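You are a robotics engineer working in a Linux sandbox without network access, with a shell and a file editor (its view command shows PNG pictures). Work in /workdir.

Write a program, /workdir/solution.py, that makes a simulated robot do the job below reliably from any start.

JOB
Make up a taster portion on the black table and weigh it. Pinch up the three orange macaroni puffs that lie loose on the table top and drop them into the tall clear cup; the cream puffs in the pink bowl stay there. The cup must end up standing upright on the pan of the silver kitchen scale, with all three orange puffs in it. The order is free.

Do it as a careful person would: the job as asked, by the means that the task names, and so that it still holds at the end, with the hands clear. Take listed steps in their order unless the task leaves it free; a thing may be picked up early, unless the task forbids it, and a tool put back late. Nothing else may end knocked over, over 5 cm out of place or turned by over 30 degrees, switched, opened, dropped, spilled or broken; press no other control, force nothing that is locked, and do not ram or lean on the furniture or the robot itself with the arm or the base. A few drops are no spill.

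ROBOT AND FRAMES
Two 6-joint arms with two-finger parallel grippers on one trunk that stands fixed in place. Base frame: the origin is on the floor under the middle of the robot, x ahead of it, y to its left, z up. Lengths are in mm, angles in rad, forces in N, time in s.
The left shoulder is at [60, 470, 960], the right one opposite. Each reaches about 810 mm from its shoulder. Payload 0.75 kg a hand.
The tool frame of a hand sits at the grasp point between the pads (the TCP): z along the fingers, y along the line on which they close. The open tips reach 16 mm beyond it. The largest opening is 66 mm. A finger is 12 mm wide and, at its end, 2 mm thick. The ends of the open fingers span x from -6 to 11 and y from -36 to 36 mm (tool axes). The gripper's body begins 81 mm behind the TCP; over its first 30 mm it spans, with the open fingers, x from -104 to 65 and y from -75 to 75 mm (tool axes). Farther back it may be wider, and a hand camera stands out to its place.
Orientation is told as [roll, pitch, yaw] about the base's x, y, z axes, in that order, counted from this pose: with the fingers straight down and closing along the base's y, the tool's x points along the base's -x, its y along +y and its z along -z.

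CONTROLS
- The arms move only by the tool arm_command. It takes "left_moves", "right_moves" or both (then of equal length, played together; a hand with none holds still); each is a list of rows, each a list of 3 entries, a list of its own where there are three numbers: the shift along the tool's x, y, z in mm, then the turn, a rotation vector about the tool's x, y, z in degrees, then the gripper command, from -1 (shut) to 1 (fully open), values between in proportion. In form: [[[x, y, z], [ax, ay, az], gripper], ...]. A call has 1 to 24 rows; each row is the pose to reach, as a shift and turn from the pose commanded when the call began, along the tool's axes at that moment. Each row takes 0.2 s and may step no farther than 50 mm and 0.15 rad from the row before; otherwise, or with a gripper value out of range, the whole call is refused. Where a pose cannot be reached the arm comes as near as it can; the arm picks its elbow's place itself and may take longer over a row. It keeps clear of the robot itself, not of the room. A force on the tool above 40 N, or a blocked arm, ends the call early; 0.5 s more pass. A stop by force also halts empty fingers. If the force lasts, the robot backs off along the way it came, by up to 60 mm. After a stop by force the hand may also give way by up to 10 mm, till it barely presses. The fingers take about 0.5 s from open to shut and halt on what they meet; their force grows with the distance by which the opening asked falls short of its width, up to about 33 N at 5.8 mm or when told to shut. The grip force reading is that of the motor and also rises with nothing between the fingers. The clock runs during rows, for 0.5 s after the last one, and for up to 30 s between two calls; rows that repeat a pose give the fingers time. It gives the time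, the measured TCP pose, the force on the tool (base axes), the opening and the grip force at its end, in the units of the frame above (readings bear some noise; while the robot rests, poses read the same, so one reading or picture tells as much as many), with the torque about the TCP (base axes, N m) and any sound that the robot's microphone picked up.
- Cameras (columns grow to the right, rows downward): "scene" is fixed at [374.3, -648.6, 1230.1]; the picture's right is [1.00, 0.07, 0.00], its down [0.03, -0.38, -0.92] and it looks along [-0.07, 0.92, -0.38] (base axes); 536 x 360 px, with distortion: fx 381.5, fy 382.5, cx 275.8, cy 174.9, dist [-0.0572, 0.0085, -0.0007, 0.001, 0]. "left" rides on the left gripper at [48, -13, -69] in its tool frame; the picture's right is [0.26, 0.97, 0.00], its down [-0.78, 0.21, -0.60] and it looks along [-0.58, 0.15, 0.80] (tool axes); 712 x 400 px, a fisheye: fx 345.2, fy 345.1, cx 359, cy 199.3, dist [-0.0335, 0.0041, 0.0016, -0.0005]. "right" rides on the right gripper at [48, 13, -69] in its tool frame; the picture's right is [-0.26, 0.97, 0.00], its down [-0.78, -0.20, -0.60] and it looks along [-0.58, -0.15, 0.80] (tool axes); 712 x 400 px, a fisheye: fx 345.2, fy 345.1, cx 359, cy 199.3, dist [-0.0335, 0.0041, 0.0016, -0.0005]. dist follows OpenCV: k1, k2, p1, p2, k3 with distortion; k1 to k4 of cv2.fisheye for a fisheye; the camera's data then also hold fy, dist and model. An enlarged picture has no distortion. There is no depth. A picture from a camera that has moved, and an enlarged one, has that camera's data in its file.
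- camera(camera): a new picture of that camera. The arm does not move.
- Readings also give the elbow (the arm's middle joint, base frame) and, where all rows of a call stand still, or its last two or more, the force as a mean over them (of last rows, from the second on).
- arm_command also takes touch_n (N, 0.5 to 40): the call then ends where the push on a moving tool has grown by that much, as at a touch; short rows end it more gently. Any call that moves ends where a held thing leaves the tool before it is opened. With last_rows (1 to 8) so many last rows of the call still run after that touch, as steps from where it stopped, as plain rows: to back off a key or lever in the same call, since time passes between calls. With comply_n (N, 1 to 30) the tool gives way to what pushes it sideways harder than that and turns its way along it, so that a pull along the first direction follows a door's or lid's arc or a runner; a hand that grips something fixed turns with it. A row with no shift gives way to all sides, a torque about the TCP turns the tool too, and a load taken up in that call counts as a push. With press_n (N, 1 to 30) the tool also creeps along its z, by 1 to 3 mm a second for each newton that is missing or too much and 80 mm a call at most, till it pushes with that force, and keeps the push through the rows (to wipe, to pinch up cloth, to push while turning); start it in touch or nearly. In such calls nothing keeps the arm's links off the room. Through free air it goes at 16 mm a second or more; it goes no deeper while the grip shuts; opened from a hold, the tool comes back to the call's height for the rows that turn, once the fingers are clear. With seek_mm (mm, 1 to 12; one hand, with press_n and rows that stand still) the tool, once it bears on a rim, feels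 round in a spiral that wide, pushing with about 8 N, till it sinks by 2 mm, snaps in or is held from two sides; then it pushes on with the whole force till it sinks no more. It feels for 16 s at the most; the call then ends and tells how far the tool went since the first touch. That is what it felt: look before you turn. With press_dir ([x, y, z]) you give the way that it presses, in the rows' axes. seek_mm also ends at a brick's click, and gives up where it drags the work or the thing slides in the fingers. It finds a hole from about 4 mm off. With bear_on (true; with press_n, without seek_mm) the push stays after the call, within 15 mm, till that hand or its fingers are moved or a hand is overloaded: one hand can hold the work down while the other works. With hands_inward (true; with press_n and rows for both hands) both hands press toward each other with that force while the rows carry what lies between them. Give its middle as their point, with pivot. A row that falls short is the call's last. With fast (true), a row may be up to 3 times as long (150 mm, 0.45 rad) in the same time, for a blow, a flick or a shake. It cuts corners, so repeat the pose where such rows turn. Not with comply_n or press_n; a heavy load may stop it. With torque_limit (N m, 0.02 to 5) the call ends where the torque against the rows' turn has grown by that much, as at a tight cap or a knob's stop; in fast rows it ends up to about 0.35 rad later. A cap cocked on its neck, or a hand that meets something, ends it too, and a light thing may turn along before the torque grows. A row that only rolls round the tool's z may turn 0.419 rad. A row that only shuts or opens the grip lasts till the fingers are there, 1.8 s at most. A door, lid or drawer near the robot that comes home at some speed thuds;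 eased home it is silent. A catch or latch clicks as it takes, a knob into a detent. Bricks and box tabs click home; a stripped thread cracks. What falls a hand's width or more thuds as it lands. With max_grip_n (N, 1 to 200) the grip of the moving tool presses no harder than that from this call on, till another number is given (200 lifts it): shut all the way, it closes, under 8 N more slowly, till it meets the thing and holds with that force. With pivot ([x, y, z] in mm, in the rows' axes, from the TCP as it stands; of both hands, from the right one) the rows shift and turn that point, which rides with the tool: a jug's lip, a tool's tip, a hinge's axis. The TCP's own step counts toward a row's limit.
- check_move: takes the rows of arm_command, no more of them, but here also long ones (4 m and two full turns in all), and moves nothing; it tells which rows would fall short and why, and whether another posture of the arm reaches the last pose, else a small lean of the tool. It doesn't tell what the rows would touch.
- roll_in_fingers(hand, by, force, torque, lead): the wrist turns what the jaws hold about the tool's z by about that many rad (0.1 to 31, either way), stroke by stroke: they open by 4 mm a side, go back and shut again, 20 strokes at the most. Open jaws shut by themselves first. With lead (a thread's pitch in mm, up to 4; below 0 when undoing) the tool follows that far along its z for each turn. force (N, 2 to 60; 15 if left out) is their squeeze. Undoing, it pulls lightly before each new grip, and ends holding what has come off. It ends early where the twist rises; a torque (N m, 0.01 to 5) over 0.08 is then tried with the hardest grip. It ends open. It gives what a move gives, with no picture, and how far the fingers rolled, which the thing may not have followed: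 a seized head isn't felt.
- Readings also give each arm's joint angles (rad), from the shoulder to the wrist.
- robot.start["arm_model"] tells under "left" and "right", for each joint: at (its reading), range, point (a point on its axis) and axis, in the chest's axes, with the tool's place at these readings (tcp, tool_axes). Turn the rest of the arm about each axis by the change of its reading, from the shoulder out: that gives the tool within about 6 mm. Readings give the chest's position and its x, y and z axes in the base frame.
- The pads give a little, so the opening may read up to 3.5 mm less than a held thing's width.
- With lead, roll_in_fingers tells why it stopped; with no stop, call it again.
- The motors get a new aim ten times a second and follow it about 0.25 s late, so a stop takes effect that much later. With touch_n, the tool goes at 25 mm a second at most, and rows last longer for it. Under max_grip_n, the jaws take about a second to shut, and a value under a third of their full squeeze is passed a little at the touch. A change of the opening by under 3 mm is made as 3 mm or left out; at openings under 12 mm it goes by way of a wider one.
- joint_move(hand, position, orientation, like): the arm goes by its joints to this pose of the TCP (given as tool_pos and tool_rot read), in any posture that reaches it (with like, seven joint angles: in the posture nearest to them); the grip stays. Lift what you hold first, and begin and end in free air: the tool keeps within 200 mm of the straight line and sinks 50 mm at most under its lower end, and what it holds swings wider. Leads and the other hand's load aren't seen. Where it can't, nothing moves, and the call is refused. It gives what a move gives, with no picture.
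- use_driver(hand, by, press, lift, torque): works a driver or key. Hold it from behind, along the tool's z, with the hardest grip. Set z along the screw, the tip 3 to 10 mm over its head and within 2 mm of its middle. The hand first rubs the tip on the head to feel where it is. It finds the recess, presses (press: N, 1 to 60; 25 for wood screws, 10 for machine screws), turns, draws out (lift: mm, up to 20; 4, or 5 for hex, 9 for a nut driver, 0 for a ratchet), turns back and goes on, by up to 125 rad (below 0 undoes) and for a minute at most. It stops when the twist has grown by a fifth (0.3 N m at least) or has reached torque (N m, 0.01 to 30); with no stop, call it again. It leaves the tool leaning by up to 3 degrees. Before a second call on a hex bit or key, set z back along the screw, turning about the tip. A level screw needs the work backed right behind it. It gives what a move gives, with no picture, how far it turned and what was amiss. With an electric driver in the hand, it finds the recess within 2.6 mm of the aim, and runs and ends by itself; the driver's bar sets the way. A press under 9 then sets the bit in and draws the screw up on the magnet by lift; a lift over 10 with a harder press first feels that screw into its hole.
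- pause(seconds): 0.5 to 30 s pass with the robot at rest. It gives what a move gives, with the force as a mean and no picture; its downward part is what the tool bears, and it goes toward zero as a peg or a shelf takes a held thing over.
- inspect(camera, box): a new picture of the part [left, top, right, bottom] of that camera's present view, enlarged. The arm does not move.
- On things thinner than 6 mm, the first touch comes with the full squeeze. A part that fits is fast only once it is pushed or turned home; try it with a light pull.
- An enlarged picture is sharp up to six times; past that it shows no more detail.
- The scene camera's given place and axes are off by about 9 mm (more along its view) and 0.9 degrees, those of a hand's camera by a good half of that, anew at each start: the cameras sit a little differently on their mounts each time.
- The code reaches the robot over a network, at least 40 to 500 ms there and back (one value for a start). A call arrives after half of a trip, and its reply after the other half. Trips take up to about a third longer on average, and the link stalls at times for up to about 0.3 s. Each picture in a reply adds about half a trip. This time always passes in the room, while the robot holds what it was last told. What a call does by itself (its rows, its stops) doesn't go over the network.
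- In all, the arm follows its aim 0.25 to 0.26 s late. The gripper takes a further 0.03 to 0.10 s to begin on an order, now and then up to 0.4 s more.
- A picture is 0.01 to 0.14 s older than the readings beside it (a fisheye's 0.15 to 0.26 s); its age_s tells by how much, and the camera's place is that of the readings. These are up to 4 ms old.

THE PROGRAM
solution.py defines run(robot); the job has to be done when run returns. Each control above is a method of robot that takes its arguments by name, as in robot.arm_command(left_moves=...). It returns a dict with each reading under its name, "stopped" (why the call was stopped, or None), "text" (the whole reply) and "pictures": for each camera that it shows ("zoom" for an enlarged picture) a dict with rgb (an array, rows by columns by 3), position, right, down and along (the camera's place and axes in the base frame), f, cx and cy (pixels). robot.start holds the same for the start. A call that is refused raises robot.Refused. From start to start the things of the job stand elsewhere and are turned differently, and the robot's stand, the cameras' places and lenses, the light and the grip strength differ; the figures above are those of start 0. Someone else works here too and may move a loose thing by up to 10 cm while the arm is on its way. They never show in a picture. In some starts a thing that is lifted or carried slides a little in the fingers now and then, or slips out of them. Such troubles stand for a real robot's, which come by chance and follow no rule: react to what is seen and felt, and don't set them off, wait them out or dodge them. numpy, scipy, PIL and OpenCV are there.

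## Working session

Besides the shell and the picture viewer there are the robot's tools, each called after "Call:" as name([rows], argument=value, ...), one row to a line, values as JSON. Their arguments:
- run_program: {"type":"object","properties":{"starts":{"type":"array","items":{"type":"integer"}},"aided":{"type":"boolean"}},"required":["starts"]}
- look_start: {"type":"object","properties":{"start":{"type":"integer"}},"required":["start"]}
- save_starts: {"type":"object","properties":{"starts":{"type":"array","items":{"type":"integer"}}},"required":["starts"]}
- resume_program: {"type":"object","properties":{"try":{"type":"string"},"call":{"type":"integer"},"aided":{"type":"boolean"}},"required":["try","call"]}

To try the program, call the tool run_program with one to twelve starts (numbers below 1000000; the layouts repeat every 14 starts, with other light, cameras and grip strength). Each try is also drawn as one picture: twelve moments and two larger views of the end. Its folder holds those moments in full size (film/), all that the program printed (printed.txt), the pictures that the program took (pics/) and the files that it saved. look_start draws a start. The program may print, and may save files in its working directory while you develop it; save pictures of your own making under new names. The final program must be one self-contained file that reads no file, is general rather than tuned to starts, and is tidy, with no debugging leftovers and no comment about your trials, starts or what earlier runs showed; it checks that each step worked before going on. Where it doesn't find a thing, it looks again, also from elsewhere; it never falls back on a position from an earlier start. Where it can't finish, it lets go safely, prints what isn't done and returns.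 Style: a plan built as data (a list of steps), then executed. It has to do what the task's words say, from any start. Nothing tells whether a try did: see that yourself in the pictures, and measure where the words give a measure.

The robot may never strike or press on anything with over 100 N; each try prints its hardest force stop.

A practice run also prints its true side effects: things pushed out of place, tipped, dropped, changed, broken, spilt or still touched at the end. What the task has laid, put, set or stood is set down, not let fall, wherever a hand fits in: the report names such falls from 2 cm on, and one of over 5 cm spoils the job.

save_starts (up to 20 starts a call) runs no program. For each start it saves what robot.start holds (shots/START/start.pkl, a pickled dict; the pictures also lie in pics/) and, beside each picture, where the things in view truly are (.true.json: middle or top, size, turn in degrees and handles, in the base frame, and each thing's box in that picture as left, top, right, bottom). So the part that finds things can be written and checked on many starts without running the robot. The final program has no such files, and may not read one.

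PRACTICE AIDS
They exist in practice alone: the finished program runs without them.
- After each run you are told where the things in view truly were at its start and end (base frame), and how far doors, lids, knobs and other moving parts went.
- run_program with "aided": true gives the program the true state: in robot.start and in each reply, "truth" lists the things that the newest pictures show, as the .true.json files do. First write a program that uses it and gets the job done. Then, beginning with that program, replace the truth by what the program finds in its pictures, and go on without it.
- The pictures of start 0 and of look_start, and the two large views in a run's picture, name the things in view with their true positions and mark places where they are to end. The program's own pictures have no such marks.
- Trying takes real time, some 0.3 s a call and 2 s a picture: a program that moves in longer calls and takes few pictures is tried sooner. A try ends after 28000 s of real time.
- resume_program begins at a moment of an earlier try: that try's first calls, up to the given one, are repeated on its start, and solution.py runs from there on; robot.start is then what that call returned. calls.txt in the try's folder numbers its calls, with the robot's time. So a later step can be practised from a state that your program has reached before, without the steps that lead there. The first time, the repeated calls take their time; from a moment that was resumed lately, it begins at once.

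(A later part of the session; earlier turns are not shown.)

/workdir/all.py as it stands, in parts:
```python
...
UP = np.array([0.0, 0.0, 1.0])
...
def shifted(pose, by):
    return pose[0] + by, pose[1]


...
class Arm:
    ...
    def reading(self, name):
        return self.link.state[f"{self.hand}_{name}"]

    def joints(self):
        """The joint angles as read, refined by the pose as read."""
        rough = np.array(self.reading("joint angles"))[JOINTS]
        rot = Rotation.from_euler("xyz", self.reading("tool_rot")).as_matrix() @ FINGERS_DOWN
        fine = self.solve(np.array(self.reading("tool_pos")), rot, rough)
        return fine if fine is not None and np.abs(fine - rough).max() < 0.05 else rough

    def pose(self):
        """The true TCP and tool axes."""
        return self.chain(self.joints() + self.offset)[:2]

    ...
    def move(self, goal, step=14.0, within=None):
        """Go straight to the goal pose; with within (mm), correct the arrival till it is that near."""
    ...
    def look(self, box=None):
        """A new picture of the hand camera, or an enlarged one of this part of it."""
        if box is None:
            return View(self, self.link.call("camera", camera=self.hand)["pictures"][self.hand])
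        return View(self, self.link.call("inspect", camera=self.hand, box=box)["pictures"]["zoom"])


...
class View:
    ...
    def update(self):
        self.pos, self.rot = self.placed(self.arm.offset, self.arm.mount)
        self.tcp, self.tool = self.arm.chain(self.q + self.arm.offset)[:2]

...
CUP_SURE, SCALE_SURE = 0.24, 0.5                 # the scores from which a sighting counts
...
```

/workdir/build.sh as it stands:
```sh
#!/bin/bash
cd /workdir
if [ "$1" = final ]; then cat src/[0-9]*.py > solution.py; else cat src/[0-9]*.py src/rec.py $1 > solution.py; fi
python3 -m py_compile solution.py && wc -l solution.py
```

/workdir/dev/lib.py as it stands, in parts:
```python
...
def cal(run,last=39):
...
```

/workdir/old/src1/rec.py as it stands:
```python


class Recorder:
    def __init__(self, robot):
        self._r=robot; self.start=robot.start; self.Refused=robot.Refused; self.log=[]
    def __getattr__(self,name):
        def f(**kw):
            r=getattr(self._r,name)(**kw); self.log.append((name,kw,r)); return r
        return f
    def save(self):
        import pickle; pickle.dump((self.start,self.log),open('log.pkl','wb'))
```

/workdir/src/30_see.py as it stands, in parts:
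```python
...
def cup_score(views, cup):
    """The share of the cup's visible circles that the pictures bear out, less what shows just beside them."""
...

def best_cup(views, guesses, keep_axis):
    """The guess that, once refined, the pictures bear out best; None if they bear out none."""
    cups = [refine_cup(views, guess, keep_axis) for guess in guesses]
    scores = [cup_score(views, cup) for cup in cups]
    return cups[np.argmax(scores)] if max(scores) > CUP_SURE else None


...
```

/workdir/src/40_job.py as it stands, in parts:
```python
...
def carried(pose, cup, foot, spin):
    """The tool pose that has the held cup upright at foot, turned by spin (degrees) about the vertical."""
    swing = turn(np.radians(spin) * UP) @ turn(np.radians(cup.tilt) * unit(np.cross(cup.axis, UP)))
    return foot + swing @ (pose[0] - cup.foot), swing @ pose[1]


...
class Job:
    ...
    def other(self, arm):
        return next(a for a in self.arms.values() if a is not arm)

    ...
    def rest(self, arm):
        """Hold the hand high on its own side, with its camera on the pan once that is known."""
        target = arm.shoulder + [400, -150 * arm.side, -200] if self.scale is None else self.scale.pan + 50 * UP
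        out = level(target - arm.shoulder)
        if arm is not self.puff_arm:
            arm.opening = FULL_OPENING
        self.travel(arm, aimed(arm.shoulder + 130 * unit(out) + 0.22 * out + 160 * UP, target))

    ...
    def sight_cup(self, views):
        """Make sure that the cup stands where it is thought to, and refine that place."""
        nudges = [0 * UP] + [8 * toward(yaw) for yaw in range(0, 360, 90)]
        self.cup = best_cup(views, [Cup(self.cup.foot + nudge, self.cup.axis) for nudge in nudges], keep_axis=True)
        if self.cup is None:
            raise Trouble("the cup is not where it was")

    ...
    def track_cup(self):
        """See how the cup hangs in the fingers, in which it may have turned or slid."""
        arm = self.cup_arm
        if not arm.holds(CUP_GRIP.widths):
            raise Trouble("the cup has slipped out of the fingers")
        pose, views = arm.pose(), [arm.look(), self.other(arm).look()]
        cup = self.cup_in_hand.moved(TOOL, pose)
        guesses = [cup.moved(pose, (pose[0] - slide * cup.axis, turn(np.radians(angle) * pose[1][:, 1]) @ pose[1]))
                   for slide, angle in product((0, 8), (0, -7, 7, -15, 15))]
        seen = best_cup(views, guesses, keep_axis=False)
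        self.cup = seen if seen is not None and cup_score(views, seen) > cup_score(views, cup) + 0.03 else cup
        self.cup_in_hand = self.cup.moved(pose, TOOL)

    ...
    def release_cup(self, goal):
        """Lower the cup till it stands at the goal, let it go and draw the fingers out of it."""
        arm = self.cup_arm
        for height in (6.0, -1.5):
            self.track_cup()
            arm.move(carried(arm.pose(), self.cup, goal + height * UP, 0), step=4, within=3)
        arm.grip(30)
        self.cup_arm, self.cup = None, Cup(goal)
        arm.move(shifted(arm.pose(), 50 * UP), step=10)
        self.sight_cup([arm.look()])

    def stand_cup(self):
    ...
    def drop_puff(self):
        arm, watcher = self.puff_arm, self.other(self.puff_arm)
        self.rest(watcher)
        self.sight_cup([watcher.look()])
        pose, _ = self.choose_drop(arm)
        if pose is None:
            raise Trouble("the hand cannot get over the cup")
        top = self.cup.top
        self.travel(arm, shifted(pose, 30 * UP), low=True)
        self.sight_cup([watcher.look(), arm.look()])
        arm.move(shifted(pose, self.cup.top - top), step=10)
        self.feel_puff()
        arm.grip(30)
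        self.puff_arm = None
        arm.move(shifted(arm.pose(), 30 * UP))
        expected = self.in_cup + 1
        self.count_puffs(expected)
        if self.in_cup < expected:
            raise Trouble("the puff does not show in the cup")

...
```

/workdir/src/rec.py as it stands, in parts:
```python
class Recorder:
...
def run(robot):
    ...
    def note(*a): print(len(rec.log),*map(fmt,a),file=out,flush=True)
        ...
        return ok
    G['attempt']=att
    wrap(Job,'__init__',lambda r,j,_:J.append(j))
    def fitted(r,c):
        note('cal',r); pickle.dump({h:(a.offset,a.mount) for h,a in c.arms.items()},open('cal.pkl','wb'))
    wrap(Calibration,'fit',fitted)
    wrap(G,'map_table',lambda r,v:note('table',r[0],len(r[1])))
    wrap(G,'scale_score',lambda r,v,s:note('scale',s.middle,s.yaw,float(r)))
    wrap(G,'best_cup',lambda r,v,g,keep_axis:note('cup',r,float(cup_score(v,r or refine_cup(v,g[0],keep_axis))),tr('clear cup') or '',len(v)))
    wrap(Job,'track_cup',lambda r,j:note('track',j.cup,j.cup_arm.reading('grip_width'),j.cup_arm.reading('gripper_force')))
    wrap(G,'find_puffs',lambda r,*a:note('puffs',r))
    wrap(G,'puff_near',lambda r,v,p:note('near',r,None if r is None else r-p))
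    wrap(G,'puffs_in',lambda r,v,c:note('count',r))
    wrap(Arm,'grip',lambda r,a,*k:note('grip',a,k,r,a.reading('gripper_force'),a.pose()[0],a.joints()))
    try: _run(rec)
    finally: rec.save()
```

Call:
run_program(starts=[4,5,7,9,10,11], aided=true)

```text
start 4: the program ran to its end; ended at 299 s after 160 calls; force stops 0; side effects: none; picture: runs/009_start4/film.png
truly, at the start (base frame, mm): macaroni puff middle [355.0, -144.0, 728.0], turned 93.0 degrees; clear cup middle [587.0, 158.0, 795.0], turned -12.0 degrees; macaroni puff middle [307.0, -17.0, 728.0], turned -160.0 degrees; macaroni puff middle [498.0, 54.0, 728.0], turned 86.0 degrees; kitchen scale pan top [380.0, 148.0, 738.0], turned 0.0 degrees; clear tub middle [344.0, 308.0, 752.0], turned -89.0 degrees; box front flap middle [612.0, 401.0, 927.0], turned to -0.0 degrees (shut 0.0, open 170.0); zip bag middle [340.0, 308.0, 725.0]; zip bag middle [314.0, 302.0, 725.0]; zip bag middle [345.0, 320.0, 727.0]; zip bag middle [382.0, 323.0, 725.0]; zip bag middle [295.0, 318.0, 726.0]; zip bag middle [294.0, 314.0, 724.0]; kitchen scale middle [380.0, 130.0, 729.0], turned 0.0 degrees; zip bag middle [390.0, 325.0, 724.0]; glove pack middle [633.0, 403.0, 922.0], its own corners [[540.0, 447.0, 866.0], [569.0, 321.0, 866.0], [767.0, 367.0, 931.0], [737.0, 494.0, 931.0]], 84% lying open
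truly, at the end (base frame, mm): macaroni puff middle [366.0, 149.0, 749.0], turned -148.0 degrees; clear cup middle [379.0, 145.0, 813.0], turned -17.0 degrees; macaroni puff middle [376.0, 134.0, 749.0], turned -143.0 degrees; macaroni puff middle [387.0, 148.0, 750.0], turned -50.0 degrees; kitchen scale pan top [380.0, 148.0, 738.0], turned 0.0 degrees; clear tub middle [344.0, 308.0, 752.0], turned -89.0 degrees; zip bag middle [295.0, 318.0, 726.0]; zip bag middle [314.0, 302.0, 725.0]; zip bag middle [294.0, 314.0, 724.0]; zip bag middle [340.0, 308.0, 725.0]; zip bag middle [345.0, 320.0, 727.0]; zip bag middle [382.0, 323.0, 725.0]; zip bag middle [390.0, 325.0, 724.0]; kitchen scale middle [380.0, 130.0, 729.0], turned 0.0 degrees; macaroni puff middle [318.0, 439.0, 731.0], turned -70.0 degrees; macaroni puff middle [302.0, 447.0, 731.0], turned -65.0 degrees
truly, parts that move: box front flap turns from 0 (shut) to 170 (open) degrees: -0 at the start, -0 to -0 on the way, -0 at the end; kitchen scale tare button slides from 0 (shut) to 2 (open) mm: -0 at the start, -0 to -0 on the way, -0 at the end; fan rotor turns from 0 (shut) to 360 (open) degrees: -0 at the start, -0 to -0 on the way, -0 at the end; fan head turns from 0 (shut) to 60 (open) degrees: 42 at the start, 42 to 42 on the way, 42 at the end; box back flap turns from 0 (shut) to 170 (open) degrees: -0 at the start, -0 to -0 on the way, -0 at the end; fan switch slides from 0 (shut) to 14 (open) mm: 0 at the start, 0 to 0 on the way, 0 at the end
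drop puff 2 into the cup: the cup is not where it was
Done: the cup stands on the pan with the three orange puffs in it.

start 5: the program ran to its end; ended at 206 s after 135 calls; force stops 0; side effects: none; picture: runs/009_start5/film.png
truly, at the start (base frame, mm): macaroni puff middle [456.0, -38.0, 728.0], turned -139.0 degrees; clear cup middle [573.0, 118.0, 795.0], turned 132.0 degrees; macaroni puff middle [365.0, -16.0, 728.0], turned -7.0 degrees; macaroni puff middle [407.0, -108.0, 728.0], turned -87.0 degrees; kitchen scale pan top [380.0, 148.0, 738.0], turned 0.0 degrees; kitchen scale middle [380.0, 130.0, 729.0], turned 0.0 degrees; clear tub middle [345.0, 308.0, 752.0], turned -89.0 degrees; kitchen scale tare button middle [435.0, 44.0, 739.0], slid to -0.0 (shut 0.0, open 2.0); zip bag middle [314.0, 302.0, 725.0]; zip bag middle [340.0, 308.0, 725.0]; zip bag middle [294.0, 314.0, 724.0]; zip bag middle [295.0, 318.0, 726.0]; zip bag middle [345.0, 319.0, 727.0]; zip bag middle [383.0, 323.0, 725.0]; zip bag middle [390.0, 325.0, 724.0]; box front flap middle [612.0, 401.0, 927.0], turned to -0.0 degrees (shut 0.0, open 170.0)
truly, at the end (base frame, mm): macaroni puff middle [381.0, 134.0, 750.0], turned -42.0 degrees; clear cup middle [377.0, 147.0, 813.0], turned 127.0 degrees; macaroni puff middle [393.0, 146.0, 750.0], turned -48.0 degrees; macaroni puff middle [365.0, 157.0, 750.0], turned -57.0 degrees; kitchen scale pan top [380.0, 148.0, 738.0], turned 0.0 degrees; clear tub middle [345.0, 308.0, 752.0], turned -89.0 degrees; zip bag middle [295.0, 318.0, 726.0]; zip bag middle [314.0, 302.0, 725.0]; zip bag middle [294.0, 314.0, 724.0]; zip bag middle [340.0, 308.0, 725.0]; zip bag middle [345.0, 319.0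, 727.0]; zip bag middle [383.0, 323.0, 725.0]; zip bag middle [390.0, 325.0, 724.0]; kitchen scale middle [380.0, 130.0, 729.0], turned 0.0 degrees; macaroni puff middle [318.0, 439.0, 731.0], turned -70.0 degrees; macaroni puff middle [302.0, 447.0, 731.0], turned -65.0 degrees
truly, parts that move: kitchen scale tare button slides from 0 (shut) to 2 (open) mm: -0 at the start, -0 to -0 on the way, -0 at the end; box front flap turns from 0 (shut) to 170 (open) degrees: -0 at the start, -0 to -0 on the way, -0 at the end; fan rotor turns from 0 (shut) to 360 (open) degrees: -0 at the start, -0 to -0 on the way, -0 at the end; fan head turns from 0 (shut) to 60 (open) degrees: 42 at the start, 42 to 42 on the way, 42 at the end; fan switch slides from 0 (shut) to 14 (open) mm: 0 at the start, 0 to 0 on the way, 0 at the end
Done: the cup stands on the pan with the three orange puffs in it.

start 7: the program ran to its end; ended at 246 s after 140 calls; force stops 0; side effects: none; picture: runs/009_start7/film.png
truly, at the start (base frame, mm): macaroni puff middle [412.0, -122.0, 728.0], turned 83.0 degrees; clear cup middle [546.0, 87.0, 795.0], turned 79.0 degrees; macaroni puff middle [380.0, -192.0, 728.0], turned 176.0 degrees; macaroni puff middle [387.0, -58.0, 728.0], turned -15.0 degrees; kitchen scale pan top [380.0, 98.0, 738.0], turned 0.0 degrees; kitchen scale middle [380.0, 80.0, 729.0], turned 0.0 degrees; kitchen scale tare button middle [435.0, -6.0, 739.0], slid to -0.0 (shut 0.0, open 2.0); fan rotor middle [577.0, -141.0, 825.0], turned to -0.0 degrees (shut 0.0, open 360.0); fan head middle [579.0, -143.0, 822.0], turned to 42.0 degrees (shut 0.0, open 60.0); clear tub middle [344.0, 258.0, 752.0], turned -89.0 degrees; zip bag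 middle [314.0, 252.0, 725.0]; zip bag middle [340.0, 258.0, 725.0]; zip bag middle [294.0, 264.0, 724.0]; zip bag middle [295.0, 268.0, 726.0]; zip bag middle [345.0, 270.0, 727.0]; zip bag middle [382.0, 273.0, 725.0]
truly, at the end (base frame, mm): macaroni puff middle [395.0, 93.0, 749.0], turned -68.0 degrees; clear cup middle [383.0, 95.0, 813.0], turned 76.0 degrees; macaroni puff middle [383.0, 80.0, 749.0], turned -161.0 degrees; macaroni puff middle [375.0, 98.0, 749.0], turned -69.0 degrees; kitchen scale pan top [380.0, 98.0, 738.0], turned 0.0 degrees; clear tub middle [344.0, 258.0, 752.0], turned -89.0 degrees; zip bag middle [295.0, 268.0, 726.0]; zip bag middle [294.0, 264.0, 724.0]; zip bag middle [314.0, 252.0, 725.0]; zip bag middle [340.0, 258.0, 725.0]; zip bag middle [345.0, 270.0, 727.0]; zip bag middle [382.0, 273.0, 725.0]; zip bag middle [390.0, 275.0, 724.0]; macaroni puff middle [318.0, 389.0, 731.0], turned -70.0 degrees; macaroni puff middle [302.0, 397.0, 731.0], turned -65.0 degrees; macaroni puff middle [290.0, 408.0, 731.0], turned -28.0 degrees
truly, parts that move: kitchen scale tare button slides from 0 (shut) to 2 (open) mm: -0 at the start, -0 to -0 on the way, -0 at the end; fan rotor turns from 0 (shut) to 360 (open) degrees: -0 at the start, -0 to -0 on the way, -0 at the end; fan head turns from 0 (shut) to 60 (open) degrees: 42 at the start, 42 to 42 on the way, 42 at the end; box front flap turns from 0 (shut) to 170 (open) degrees: -0 at the start, -0 to -0 on the way, -0 at the end; fan switch slides from 0 (shut) to 14 (open) mm: 0 at the start, 0 to 0 on the way, 0 at the end
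Done: the cup stands on the pan with the three orange puffs in it.

start 9: the program ran to its end; ended at 293 s after 183 calls; force stops 0; side effects: none; picture: runs/009_start9/film.png
truly, at the start (base frame, mm): macaroni puff middle [459.0, -101.0, 728.0], turned -59.0 degrees; clear cup middle [598.0, 115.0, 795.0], turned -176.0 degrees; macaroni puff middle [384.0, -111.0, 728.0], turned 49.0 degrees; macaroni puff middle [433.0, -2.0, 728.0], turned -116.0 degrees; kitchen scale pan top [430.0, 148.0, 738.0], turned 0.0 degrees; kitchen scale tare button middle [485.0, 44.0, 739.0], slid to -0.0 (shut 0.0, open 2.0); kitchen scale middle [430.0, 130.0, 729.0], turned 0.0 degrees; fan rotor middle [627.0, -91.0, 825.0], turned to -0.0 degrees (shut 0.0, open 360.0); fan head middle [629.0, -93.0, 822.0], turned to 42.0 degrees (shut 0.0, open 60.0); zip bag middle [364.0, 302.0, 725.0]; clear tub middle [395.0, 308.0, 752.0], turned -89.0 degrees; zip bag middle [344.0, 314.0, 724.0]; zip bag middle [345.0, 318.0, 726.0]; zip bag middle [390.0, 308.0, 725.0]; zip bag middle [395.0, 319.0, 727.0]
truly, at the end (base frame, mm): macaroni puff middle [412.0, 144.0, 749.0], turned -159.0 degrees; clear cup middle [428.0, 145.0, 813.0], turned -166.0 degrees; macaroni puff middle [443.0, 138.0, 749.0], turned -24.0 degrees; macaroni puff middle [420.0, 160.0, 750.0], turned -35.0 degrees; kitchen scale pan top [430.0, 148.0, 738.0], turned 0.0 degrees; clear tub middle [395.0, 308.0, 752.0], turned -89.0 degrees; zip bag middle [345.0, 318.0, 726.0]; zip bag middle [344.0, 314.0, 724.0]; zip bag middle [364.0, 302.0, 725.0]; zip bag middle [390.0, 308.0, 725.0]; zip bag middle [395.0, 319.0, 727.0]; zip bag middle [433.0, 323.0, 725.0];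 zip bag middle [440.0, 325.0, 724.0]; macaroni puff middle [368.0, 439.0, 731.0], turned -70.0 degrees; macaroni puff middle [352.0, 447.0, 731.0], turned -65.0 degrees; macaroni puff middle [340.0, 458.0, 731.0], turned -28.0 degrees
truly, parts that move: kitchen scale tare button slides from 0 (shut) to 2 (open) mm: -0 at the start, -0 to -0 on the way, -0 at the end; fan rotor turns from 0 (shut) to 360 (open) degrees: -0 at the start, -0 to -0 on the way, -0 at the end; fan head turns from 0 (shut) to 60 (open) degrees: 42 at the start, 42 to 42 on the way, 42 at the end; box front flap turns from 0 (shut) to 170 (open) degrees: -0 at the start, -0 to -0 on the way, -0 at the end; fan switch slides from 0 (shut) to 14 (open) mm: 0 at the start, 0 to 0 on the way, 0 at the end; box back flap turns from 0 (shut) to 170 (open) degrees: -0 at the start, -0 to -0 on the way, -0 at the end
pinch the cup's rim: the cup is not where it was
Done: the cup stands on the pan with the three orange puffs in it.

start 10: the program ran to its end; ended at 222 s after 139 calls; force stops 0; side effects: none; picture: runs/009_start10/film.png
truly, at the start (base frame, mm): macaroni puff middle [301.0, -136.0, 728.0], turned 117.0 degrees; clear cup middle [541.0, 103.0, 795.0], turned -33.0 degrees; macaroni puff middle [418.0, -118.0, 728.0], turned 117.0 degrees; macaroni puff middle [440.0, -5.0, 728.0], turned 158.0 degrees; kitchen scale pan top [380.0, 148.0, 738.0], turned 0.0 degrees; kitchen scale middle [380.0, 130.0, 729.0], turned 0.0 degrees; clear tub middle [345.0, 308.0, 752.0], turned -89.0 degrees; fan rotor middle [577.0, -91.0, 825.0], turned to -0.0 degrees (shut 0.0, open 360.0); fan head middle [579.0, -93.0, 822.0], turned to 42.0 degrees (shut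 0.0, open 60.0); zip bag middle [314.0, 302.0, 725.0]; zip bag middle [340.0, 308.0, 725.0]; kitchen scale tare button middle [435.0, 44.0, 739.0], slid to -0.0 (shut 0.0, open 2.0); zip bag middle [295.0, 318.0, 726.0]; zip bag middle [294.0, 314.0, 724.0]; zip bag middle [345.0, 319.0, 727.0]; zip bag middle [383.0, 323.0, 725.0]
truly, at the end (base frame, mm): macaroni puff middle [401.0, 138.0, 749.0], turned 38.0 degrees; clear cup middle [389.0, 143.0, 813.0], turned -31.0 degrees; macaroni puff middle [383.0, 157.0, 749.0], turned 117.0 degrees; macaroni puff middle [382.0, 138.0, 750.0], turned -7.0 degrees; kitchen scale pan top [380.0, 148.0, 738.0], turned 0.0 degrees; clear tub middle [345.0, 308.0, 752.0], turned -89.0 degrees; zip bag middle [295.0, 318.0, 726.0]; zip bag middle [314.0, 302.0, 725.0]; zip bag middle [294.0, 314.0, 724.0]; zip bag middle [340.0, 308.0, 725.0]; zip bag middle [345.0, 319.0, 727.0]; zip bag middle [383.0, 323.0, 725.0]; zip bag middle [390.0, 325.0, 724.0]; kitchen scale middle [380.0, 130.0, 729.0], turned 0.0 degrees; macaroni puff middle [318.0, 439.0, 731.0], turned -70.0 degrees; macaroni puff middle [302.0, 447.0, 731.0], turned -65.0 degrees
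truly, parts that move: fan rotor turns from 0 (shut) to 360 (open) degrees: -0 at the start, -0 to -0 on the way, -0 at the end; fan head turns from 0 (shut) to 60 (open) degrees: 42 at the start, 42 to 42 on the way, 42 at the end; kitchen scale tare button slides from 0 (shut) to 2 (open) mm: -0 at the start, -0 to -0 on the way, -0 at the end; box front flap turns from 0 (shut) to 170 (open) degrees: -0 at the start, -0 to -0 on the way, -0 at the end; box back flap turns from 0 (shut) to 170 (open) degrees: -0 at the start, -0 to -0 on the way, -0 at the end; fan switch slides from 0 (shut) to 14 (open) mm: 0 at the start, 0 to 0 on the way, 0 at the end
Done: the cup stands on the pan with the three orange puffs in it.

start 11: the program ran to its end; ended at 202 s after 133 calls; force stops 0; side effects: none; picture: runs/009_start11/film.png
truly, at the start (base frame, mm): macaroni puff middle [449.0, -16.0, 728.0], turned 125.0 degrees; clear cup middle [536.0, 152.0, 795.0], turned -122.0 degrees; macaroni puff middle [294.0, -88.0, 728.0], turned -140.0 degrees; macaroni puff middle [501.0, 47.0, 728.0], turned -32.0 degrees; kitchen scale pan top [380.0, 148.0, 738.0], turned 0.0 degrees; fan rotor middle [577.0, -91.0, 825.0], turned to -0.0 degrees (shut 0.0, open 360.0); kitchen scale tare button middle [435.0, 44.0, 739.0], slid to -0.0 (shut 0.0, open 2.0); fan head middle [579.0, -93.0, 822.0], turned to 42.0 degrees (shut 0.0, open 60.0); clear tub middle [344.0, 308.0, 752.0], turned -89.0 degrees; kitchen scale middle [380.0, 130.0, 729.0], turned 0.0 degrees; zip bag middle [314.0, 302.0, 725.0]; zip bag middle [340.0, 308.0, 725.0]; zip bag middle [295.0, 318.0, 726.0]; zip bag middle [294.0, 314.0, 724.0]; zip bag middle [345.0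, 320.0, 727.0]; box front flap middle [612.0, 401.0, 927.0], turned to -0.0 degrees (shut 0.0, open 170.0)
truly, at the end (base frame, mm): macaroni puff middle [365.0, 149.0, 749.0], turned 147.0 degrees; clear cup middle [380.0, 146.0, 813.0], turned -122.0 degrees; macaroni puff middle [391.0, 158.0, 749.0], turned 54.0 degrees; macaroni puff middle [382.0, 141.0, 749.0], turned 102.0 degrees; kitchen scale pan top [380.0, 148.0, 738.0], turned 0.0 degrees; clear tub middle [344.0, 308.0, 752.0], turned -89.0 degrees; zip bag middle [295.0, 318.0, 726.0]; zip bag middle [314.0, 302.0, 725.0]; zip bag middle [294.0, 314.0, 724.0]; zip bag middle [340.0, 308.0, 725.0]; zip bag middle [345.0, 320.0, 727.0]; zip bag middle [382.0, 323.0, 725.0]; zip bag middle [390.0, 325.0, 724.0]; kitchen scale middle [380.0, 130.0, 729.0], turned 0.0 degrees; macaroni puff middle [318.0, 439.0, 731.0], turned -70.0 degrees; macaroni puff middle [302.0, 447.0, 731.0], turned -65.0 degrees
truly, parts that move: fan rotor turns from 0 (shut) to 360 (open) degrees: -0 at the start, -0 to -0 on the way, -0 at the end; kitchen scale tare button slides from 0 (shut) to 2 (open) mm: -0 at the start, -0 to -0 on the way, -0 at the end; fan head turns from 0 (shut) to 60 (open) degrees: 42 at the start, 42 to 42 on the way, 42 at the end; box front flap turns from 0 (shut) to 170 (open) degrees: -0 at the start, -0 to -0 on the way, -0 at the end
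Done: the cup stands on the pan with the three orange puffs in it.
```

```bash
cd /workdir && cat > dev/rep.py <<'EOF'
import sys,re,glob
for d in sys.argv[1:]:
    L=open(d+'/notes.txt').read().splitlines()
    g=lambda k:[l for l in L if l.split()[1]==k]
    sc=[float(re.search(r'(?:\)|None) (-?[\d.]+)',l).group(1)) for l in g('cup')]
    print(d[5:],'cal',[l.split()[2] for l in g('cal')],'T',[l.split()[2] for l in g('table')],'scale',[l.split()[-1] for l in g('scale')],'cup',' '.join('%d'%round(100*s) for s in sc))
    print('   grips',' '.join('%s:%s/%s'%(l.split()[2][0],*re.search(r'\) (\S+) (\S+)',l).groups()) for l in g('grip') if '(0 ' in l),'| track',' '.join('t%s,%s'%re.search(r' t([\d.]+)\) (\S+)',l).groups() for l in g('track')),'| n',[l.split()[2] for l in g('count')],[l for l in L if '!!' in l] or '')
EOF
python3 dev/rep.py runs/009_*; grep -n -B12 -A8 FAILED runs/009_start4/notes.txt | cut -c1-150
```

```text
009_start10 cal ['3120'] T ['718.2'] scale ['0.87', '0.88', '0.95'] cup 52 43 40 51 49 47 50 53 46 41 39 40 47 49 44 47 50 44 48 50 45 44 47
   grips l:2.9/8.5 r:14.2/5.4 r:14.2/5.6 r:13.1/3.9 | track t3.8,2.9 t3.7,2.9 t0.0,2.9 t0.2,2.9 t0.1,2.9 t0.1,2.9 t0.1,2.9 t0.2,2.9 | n ['1', '2', '3', '3'] 
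009_start11 cal ['4468'] T ['721.6'] scale ['0.84', '0.77', '0.92'] cup 54 46 41 26 26 31 21 31 23 26 47 49 45 47 48 46 34 37 48 43 48
   grips l:2.7/3.8 r:14.6/4.1 r:13.8/4.7 l:14.7/4.5 | track t3.1,2.7 t3.0,2.7 t1.9,2.7 t0.2,2.7 t0.2,2.7 t0.3,2.7 | n ['1', '2', '3', '3'] 
009_start4 cal ['2899'] T ['721.9'] scale ['0.91', '0.94', '0.96'] cup 51 47 46 36 36 40 39 40 39 34 33 36 47 49 44 10 44 35 40 46 35 39 46 43 46
   grips l:3.4/7.8 r:13.6/4.6 l:13.9/3.9 l:15.0/2.6 | track t3.0,3.4 t3.0,3.4 t0.1,3.4 t1.2,3.4 t0.3,3.4 t0.3,3.4 t0.4,3.4 t0.4,3.4 | n ['1', '2', '3', '3'] ['106 !! FAILED drop puff 2 into the cup (None None)']
009_start5 cal ['3999'] T ['719.1'] scale ['0.88', '0.93', '0.96'] cup 51 49 40 38 32 30 40 30 28 31 30 45 47 49 45 47 49 44 47 48 44 42 45
   grips l:3.8/7.4 r:13.4/5.8 r:14.4/5.5 r:14.5/4.8 | track t2.1,3.8 t1.8,3.8 t0.2,4.0 t1.5,4.0 t0.2,4.0 t0.4,4.0 t0.4,4.0 t0.2,4.0 | n ['1', '2', '3', '3'] 
009_start7 cal ['3121'] T ['717.7'] scale ['0.87', '0.93', '0.97'] cup 52 47 46 39 36 38 38 38 40 34 35 46 48 49 47 49 49 47 49 49 46 43 48
   grips l:3.8/10.2 r:13.9/3.8 r:13.9/5.7 r:14.4/6.6 | track t1.4,3.8 t1.5,3.8 t0.1,3.8 t0.3,3.8 t0.9,3.8 t0.1,3.8 t0.2,3.8 t0.3,3.8 | n ['1', '2', '3', '3'] 
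009_start9 cal ['3769'] T ['721.6'] scale ['0.9', '0.97', '0.97'] cup 52 40 6 52 41 40 29 27 30 35 39 49 41 39 47 50 52 47 50 52 47 49 51 45 43 47
   grips l:4.5/6.6 r:13.4/5.7 r:14.0/5.7 r:14.8/2.3 | track t2.8,4.5 t2.9,4.5 t0.2,4.5 t0.1,4.5 t0.1,4.5 t0.1,4.5 t0.3,4.5 t0.2,4.5 | n ['1', '2', '3', '3'] ["42 !! FAILED pinch the cup's rim (None None)"]
38-85 == drop puff 1 into the cup 160.6
39-86 cup Cup([376.2 151.6 740. ] t0.0) 0.47 (((379.0 145.0 813.0) 0)) 1
40-89 cup Cup([375.8 152.9 742.4] t0.0) 0.49 (((379.0 145.0 813.0) 0)) 2
41-92 grip right (30) 29.6 0.0 [374.4 145.5 912. ] [ 1.1   0.82  0.99 -0.05  0.6   0.01]
42-94 cup Cup([376.4 151.6 739.9] t0.0) 0.44 (((379.0 145.0 813.0) 0)) 1
43-95 count 1
44-95 == pinch up puff 2 172.9
45-98 near [309.1 -11.4 731. ] [ 1.09 -0.75  0.  ]
46-100 near [309.  -11.3 731. ] [-0.15  0.14  0.  ]
47-104 grip left (0 4.0) 13.9 3.9 [309.2 -11.4 741.8] [ 1.11  0.85  1.35 -0.    0.72 -0.03]
48-105 == drop puff 2 into the cup 196.3
49-106 cup None 0.1 (((379.0 145.0 813.0) 0)) 1
50:106 !! FAILED drop puff 2 into the cup (None None)
51-106 == back off 196.3
52-108 == find the cup 204.0
53-126 cup Cup([376.5 151.7 742.1] t0.0) 0.44 (((379.0 145.0 813.0) 0)) 8
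54-126 == drop puff 2 into the cup 249.3
55-127 cup Cup([377.8 152.  740.8] t0.0) 0.35 (((379.0 145.0 813.0) 0)) 1
56-130 cup Cup([377.4 151.9 740.7] t0.0) 0.4 (((379.0 145.0 813.0) 0)) 2
57-133 grip left (30) 29.9 0.1 [376.7 152.2 914.3] [ 0.81  0.2   1.86 -0.01  0.7  -0.02]
58-136 cup Cup([376.  151.7 740.1] t0.0) 0.46 (((379.0 145.0 813.0) 0)) 1
```

```bash
cd /workdir && for s in 10 11 9; do awk '/pinch the cup/{p=1} /find puff 1/{p=0} p' runs/009_start$s/notes.txt | grep -v '== \|scale' | cut -c1-110 | tail -22; echo; done
```

```text
40 cup Cup([540.1 107.  716.6] t0.0) 0.43 (((541.0 103.0 795.0) 0)) 1
43 cup Cup([540.2 107.5 716.6] t0.0) 0.4 (((541.0 103.0 795.0) 0)) 1
46 grip left (0 6.0) 2.9 8.5 [562.3 143.8 854.1] [0.55 0.74 1.16 0.13 0.88 0.01]
48 cup Cup([538.7 102.9 717.2] t3.8) 0.51 (((542.0 104.0 797.0) 3)) 2
48 track Cup([538.7 102.9 717.2] t3.8) 2.9 8.5
51 cup Cup([538.7 103.2 733.2] t3.8) 0.49 (((542.0 104.0 812.0) 3)) 2
51 track Cup([539.1 103.  733.2] t3.7) 2.9 8.7
54 cup Cup([540.7 107.8 754.5] t0.2) 0.47 (((542.0 104.0 834.0) 1)) 2
54 track Cup([541.1 107.6 754.5] t0.0) 2.9 8.5
57 cup Cup([494.2  89.4 752.7] t0.1) 0.5 (((495.0 86.0 832.0) 1)) 2
57 track Cup([494.2  89.8 752.7] t0.2) 2.9 8.7
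60 cup Cup([445.5  69.6 753.4] t0.1) 0.53 (((446.0 67.0 832.0) 1)) 2
60 track Cup([446.1  69.5 753.2] t0.1) 2.9 8.5
63 cup Cup([409.9 107.7 754.2] t0.6) 0.46 (((412.0 105.0 833.0) 0)) 2
63 track Cup([411.6 107.4 753.9] t0.1) 2.9 8.3
68 cup Cup([377.9 146.3 752.9] t0.1) 0.41 (((379.0 144.0 831.0) 1)) 2
68 track Cup([378.4 145.9 753. ] t0.1) 2.9 8.8
71 cup Cup([377.8 146.7 742.6] t0.1) 0.39 (((379.0 145.0 821.0) 1)) 2
71 track Cup([378.5 146.5 742.5] t0.2) 2.9 8.2
76 grip left (30) 29.6 0.1 [399.8 179.3 876.3] [ 0.72  0.24  1.93 -0.04  0.6   0.26]
78 cup Cup([388.1 146.2 736.2] t0.0) 0.4 (((389.0 143.0 813.0) 0)) 1

40 cup Cup([536.9 153.3 721.2] t0.0) 0.46 (((536.0 152.0 795.0) 0)) 1
42 cup Cup([536.9 153.4 721.1] t0.0) 0.41 (((536.0 152.0 795.0) 0)) 1
45 grip left (0 6.0) 2.7 3.8 [506.  122.7 856.1] [ 0.72  0.73  1.15 -0.15  1.09 -0.03]
47 cup Cup([534.8 158.8 719.7] t3.1) 0.26 (((534.0 150.0 796.0) 2)) 2
47 track Cup([534.8 158.8 719.7] t3.1) 2.7 3.8
50 cup Cup([534.3 158.8 732.3] t3.0) 0.26 (((534.0 151.0 808.0) 2)) 2
50 track Cup([534.8 159.1 732.2] t3.0) 2.7 4.7
53 cup Cup([535.6 150.  754.7] t1.9) 0.31 (((533.0 150.0 830.0) 2)) 2
53 track Cup([535.6 150.  754.7] t1.9) 2.7 4.4
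56 cup None 0.21 (((455.0 170.0 831.0) 1)) 2
56 track Cup([456.9 171.8 755.3] t0.2) 2.7 4.3
61 cup Cup([381.2 146.3 757.3] t1.1) 0.31 (((379.0 145.0 832.0) 1)) 2
61 track Cup([380.5 145.6 757.2] t0.2) 2.7 4.3
64 cup None 0.23 (((378.0 148.0 819.0) 1)) 2
64 track Cup([379.9 149.1 743.9] t0.3) 2.7 4.0
67 grip left (30) 29.8 0.0 [351.6 118.1 875.1] [ 0.95  0.37  1.71 -0.18  0.91  0.24]
69 cup Cup([381.3 146.7 739.5] t0.0) 0.26 (((380.0 147.0 813.0) 0)) 1

80 cup Cup([644.3 107.3 722.2] t0.0) 0.52 (((644.0 109.0 795.0) 0)) 16
82 cup Cup([645.  107.8 723.8] t0.0) 0.41 (((644.0 109.0 795.0) 0)) 1
84 cup Cup([645.  108.3 723.8] t0.0) 0.4 (((644.0 109.0 795.0) 0)) 1
89 grip left (0 6.0) 4.5 6.6 [648.5 151.4 872. ] [ 0.58  0.85  1.01 -0.45  0.69  0.85]
91 cup Cup([656.1 105.8 724.6] t2.8) 0.29 (((652.0 110.0 796.0) 2)) 2
91 track Cup([656.1 105.8 724.6] t2.8) 4.5 6.6
94 cup Cup([654.6 102.4 738.9] t3.2) 0.27 (((651.0 109.0 811.0) 2)) 2
94 track Cup([655.  103.7 739.1] t2.9) 4.5 6.8
97 cup Cup([653.6 108.5 755.2] t0.8) 0.3 (((652.0 112.0 827.0) 1)) 2
97 track Cup([653.7 109.9 755.3] t0.2) 4.5 7.0
100 cup Cup([602.3 147.2 755.7] t0.1) 0.35 (((600.0 150.0 828.0) 1)) 2
100 track Cup([602.3 147.2 755.7] t0.1) 4.5 6.3
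103 cup Cup([549.5 186.6 756.8] t0.4) 0.39 (((548.0 188.0 829.0) 1)) 2
103 track Cup([550.2 186.  756.5] t0.1) 4.5 6.1
106 cup Cup([489.7 165.3 757. ] t0.2) 0.49 (((488.0 168.0 830.0) 1)) 2
106 track Cup([489.8 165.9 756.8] t0.1) 4.5 6.4
111 cup Cup([429.3 144.2 756.2] t0.4) 0.41 (((428.0 146.0 829.0) 1)) 2
111 track Cup([429.6 144.8 756.6] t0.3) 4.5 6.0
114 cup Cup([429.7 142.8 746.3] t0.3) 0.39 (((428.0 145.0 820.0) 1)) 2
114 track Cup([430.1 143.3 746.4] t0.2) 4.5 6.6
117 grip left (30) 30.5 0.1 [425.9 184.1 887.3] [ 0.84  0.26  2.   -0.89  0.54  1.53]
119 cup Cup([428.5 143.9 740.6] t0.0) 0.47 (((428.0 145.0 813.0) 0)) 1
```

```bash
cd /workdir/dev && cat > d11.py <<'EOF'
from lib import *
run=sys.argv[1]; a,b=int(sys.argv[2]),int(sys.argv[3]); h=sys.argv[4]
st,log,arms,views=cal(run); arm=arms[h]
for n,(name,kw,r) in enumerate(log):
    arm.link.state.update(r)
    if a<=n+1<=b:
        t=[(t['centre'],t['tilt']) for t in r.get('truth',[]) if t['name']=='clear cup']
        print(n+1,name,len(kw.get(h+'_moves',[])),arm.pose()[0],np.array(arm.reading('ft_force')),arm.reading('grip_width'),arm.joints(),r.get('stopped'),t or '')
EOF
python3 d11.py 009_start10 68 78 left; python3 d11.py 009_start9 113 119 left;  python3 d11.py 009_start11 63 69 left
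```

```text
68 camera 0 [397.89 178.78 892.66] [ 11.4 -11.8  -1.4] 2.9 [ 0.73  0.21  1.91 -0.03  0.65  0.25] None [([379.0, 144.0, 831.0], 1)]
69 arm_command 5 [397.62 179.55 882.15] [ 1.6 -3.4  6.3] 2.9 [ 0.73  0.23  1.93 -0.03  0.62  0.25] None [([379.0, 145.0, 821.0], 1)]
70 camera 0 [397.62 179.55 882.15] [ 1.6 -3.4  6.3] 2.9 [ 0.73  0.23  1.93 -0.03  0.62  0.25] None [([379.0, 145.0, 821.0], 1)]
71 camera 0 [397.62 179.55 882.15] [ 1.6 -3.4  6.3] 2.9 [ 0.73  0.23  1.93 -0.03  0.62  0.25] None [([379.0, 145.0, 821.0], 1)]
72 arm_command 4 [399.46 181.09 876.34] [-2.5  1.   9.4] 2.6 [ 0.72  0.24  1.93 -0.03  0.6   0.25] None [([384.0, 145.0, 815.0], 4)]
73 arm_command 3 [399.86 180.99 876.22] [ 5.6 -1.1  9.9] 2.6 [ 0.72  0.24  1.93 -0.03  0.59  0.25] None [([385.0, 145.0, 814.0], 3)]
74 arm_command 3 [400.1  178.92 876.51] [-8.9 10.3  5.6] 2.6 [ 0.72  0.24  1.93 -0.04  0.6   0.26] None [([385.0, 144.0, 814.0], 3)]
75 arm_command 1 [399.8  179.32 876.32] [-5.2  4.  -2.4] 29.6 [ 0.72  0.24  1.93 -0.04  0.6   0.26] None [([390.0, 144.0, 813.0], 1)]
76 arm_command 2 [399.8  179.32 876.32] [-5.   4.4 -2.9] 29.6 [ 0.72  0.24  1.93 -0.04  0.6   0.26] None [([389.0, 143.0, 813.0], 0)]
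77 arm_command 8 [399.61 178.6  925.08] [ 0.8  0.3 -9.6] 29.6 [ 0.73  0.16  1.86 -0.03  0.75  0.25] None [([389.0, 143.0, 813.0], 0)]
78 camera 0 [399.61 178.6  925.08] [ 0.8  0.3 -9.6] 29.6 [ 0.73  0.16  1.86 -0.03  0.75  0.25] None [([389.0, 143.0, 813.0], 0)]
113 camera 0 [426.36 183.93 895.62] [ 1.1 -0.8  6.7] 4.5 [ 0.84  0.24  1.98 -0.86  0.57  1.5 ] None [([428.0, 145.0, 820.0], 1)]
114 camera 0 [426.36 183.93 895.62] [ 1.1 -0.8  6.7] 4.5 [ 0.84  0.24  1.98 -0.86  0.57  1.5 ] None [([428.0, 145.0, 820.0], 1)]
115 arm_command 5 [426.08 184.34 889.15] [ 0.9 -1.6  8.3] 4.5 [ 0.85  0.26  2.   -0.9   0.55  1.53] None [([428.0, 145.0, 813.0], 0)]
116 arm_command 1 [425.92 184.13 887.28] [ 0.3 -2.6  5.8] 30.5 [ 0.84  0.26  2.   -0.89  0.54  1.53] None [([428.0, 145.0, 813.0], 0)]
117 arm_command 2 [425.92 184.13 887.28] [ 0.2 -2.   5.8] 30.5 [ 0.84  0.26  2.   -0.89  0.54  1.53] None [([428.0, 145.0, 813.0], 0)]
118 arm_command 8 [425.03 183.36 936.47] [ 1.1 -0.4 -9.2] 30.5 [ 0.84  0.17  1.93 -0.73  0.65  1.33] None [([428.0, 145.0, 813.0], 0)]
119 camera 0 [425.03 183.36 936.47] [ 1.1 -0.4 -9.2] 30.5 [ 0.84  0.17  1.93 -0.73  0.65  1.33] None [([428.0, 145.0, 813.0], 0)]
63 camera 0 [350.91 119.47 880.73] [ 1.5 -3.   7.2] 2.7 [ 0.95  0.36  1.7  -0.18  0.93  0.23] None [([378.0, 148.0, 819.0], 1)]
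64 camera 0 [350.91 119.47 880.73] [ 1.5 -3.   7.2] 2.7 [ 0.95  0.36  1.7  -0.18  0.93  0.23] None [([378.0, 148.0, 819.0], 1)]
65 arm_command 4 [351.42 117.86 875.14] [ 1.6 -1.4  7.1] 2.7 [ 0.95  0.37  1.71 -0.18  0.91  0.24] None [([379.0, 146.0, 813.0], 1)]
66 arm_command 1 [351.62 118.07 875.14] [-2.7  4.3 -1.4] 29.8 [ 0.95  0.37  1.71 -0.18  0.91  0.24] None [([380.0, 147.0, 813.0], 0)]
67 arm_command 2 [351.62 118.07 875.14] [-2.9  4.9 -1.2] 29.8 [ 0.95  0.37  1.71 -0.18  0.91  0.24] None [([380.0, 147.0, 813.0], 0)]
68 arm_command 8 [352.02 118.2  923.87] [ -0.7  -0.2 -10. ] 29.8 [ 0.95  0.3   1.64 -0.17  1.05  0.21] None [([380.0, 147.0, 813.0], 0)]
69 camera 0 [352.02 118.2  923.87] [ -0.7  -0.2 -10. ] 29.8 [ 0.95  0.3   1.64 -0.17  1.05  0.21] None [([380.0, 147.0, 813.0], 0)]
```

```bash
cd /workdir && cat > dev/ed.py <<'EOF'
def sub(f,a,b):
    f='/workdir/src/'+f; s=open(f).read(); assert s.count(a)==1,(f,a,s.count(a)); open(f,'w').write(s.replace(a,b))
EOF
cd dev && python3 - <<'EOF'
from ed import sub
sub('30_see.py','''def best_cup(views, guesses, keep_axis):
    """The guess that, once refined, the pictures bear out best; None if they bear out none."""''','''def best_cup(views, guesses, keep_axis, to_beat=CUP_SURE):
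    """The guess that, once refined, the pictures bear out best; None if none beats this score."""''')
sub('30_see.py','if max(scores) > CUP_SURE else','if max(scores) > to_beat else')
f='40_job.py'
sub(f,'''        seen = best_cup(views, guesses, keep_axis=False)
        self.cup = seen if seen is not None and cup_score(views, seen) > cup_score(views, cup) + 0.03 else cup
''','''        to_beat = max(cup_score(views, cup) + 0.03, 0.6 * CUP_SURE)
        self.cup = best_cup(views, guesses, keep_axis=False, to_beat=to_beat) or cup
''')
sub(f,'''        for height in (6.0, -1.5):
            self.track_cup()
            arm.move(carried(arm.pose(), self.cup, goal + height * UP, 0), step=4, within=3)
''','''        for height, within in ((7.0, 3), (0.5, None)):
            self.track_cup()
            arm.move(carried(arm.pose(), self.cup, goal + height * UP, 0), step=4, within=within)
''')
sub(f,'''        arm.move(shifted(arm.pose(), 50 * UP), step=10)
        self.sight_cup([arm.look()])
''','''        arm.move(shifted(arm.pose(), 50 * UP), step=10)
        self.sight_cup([arm.look(), self.other(arm).look()])
''')
sub(f,'''        self.sight_cup([watcher.look()])
        pose, _''','''        if best_cup([watcher.look()], [self.cup], keep_axis=True) is None:     # the hand may be hiding it
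            self.rest(arm)
            self.sight_cup([watcher.look(), arm.look()])
        pose, _''')
sub('rec.py',"lambda r,v,g,keep_axis:note('cup',r,","lambda r,v,g,keep_axis,to_beat=0:note('cup',r,")
EOF
cd .. && ./build.sh
```

```text
1428 solution.py
```

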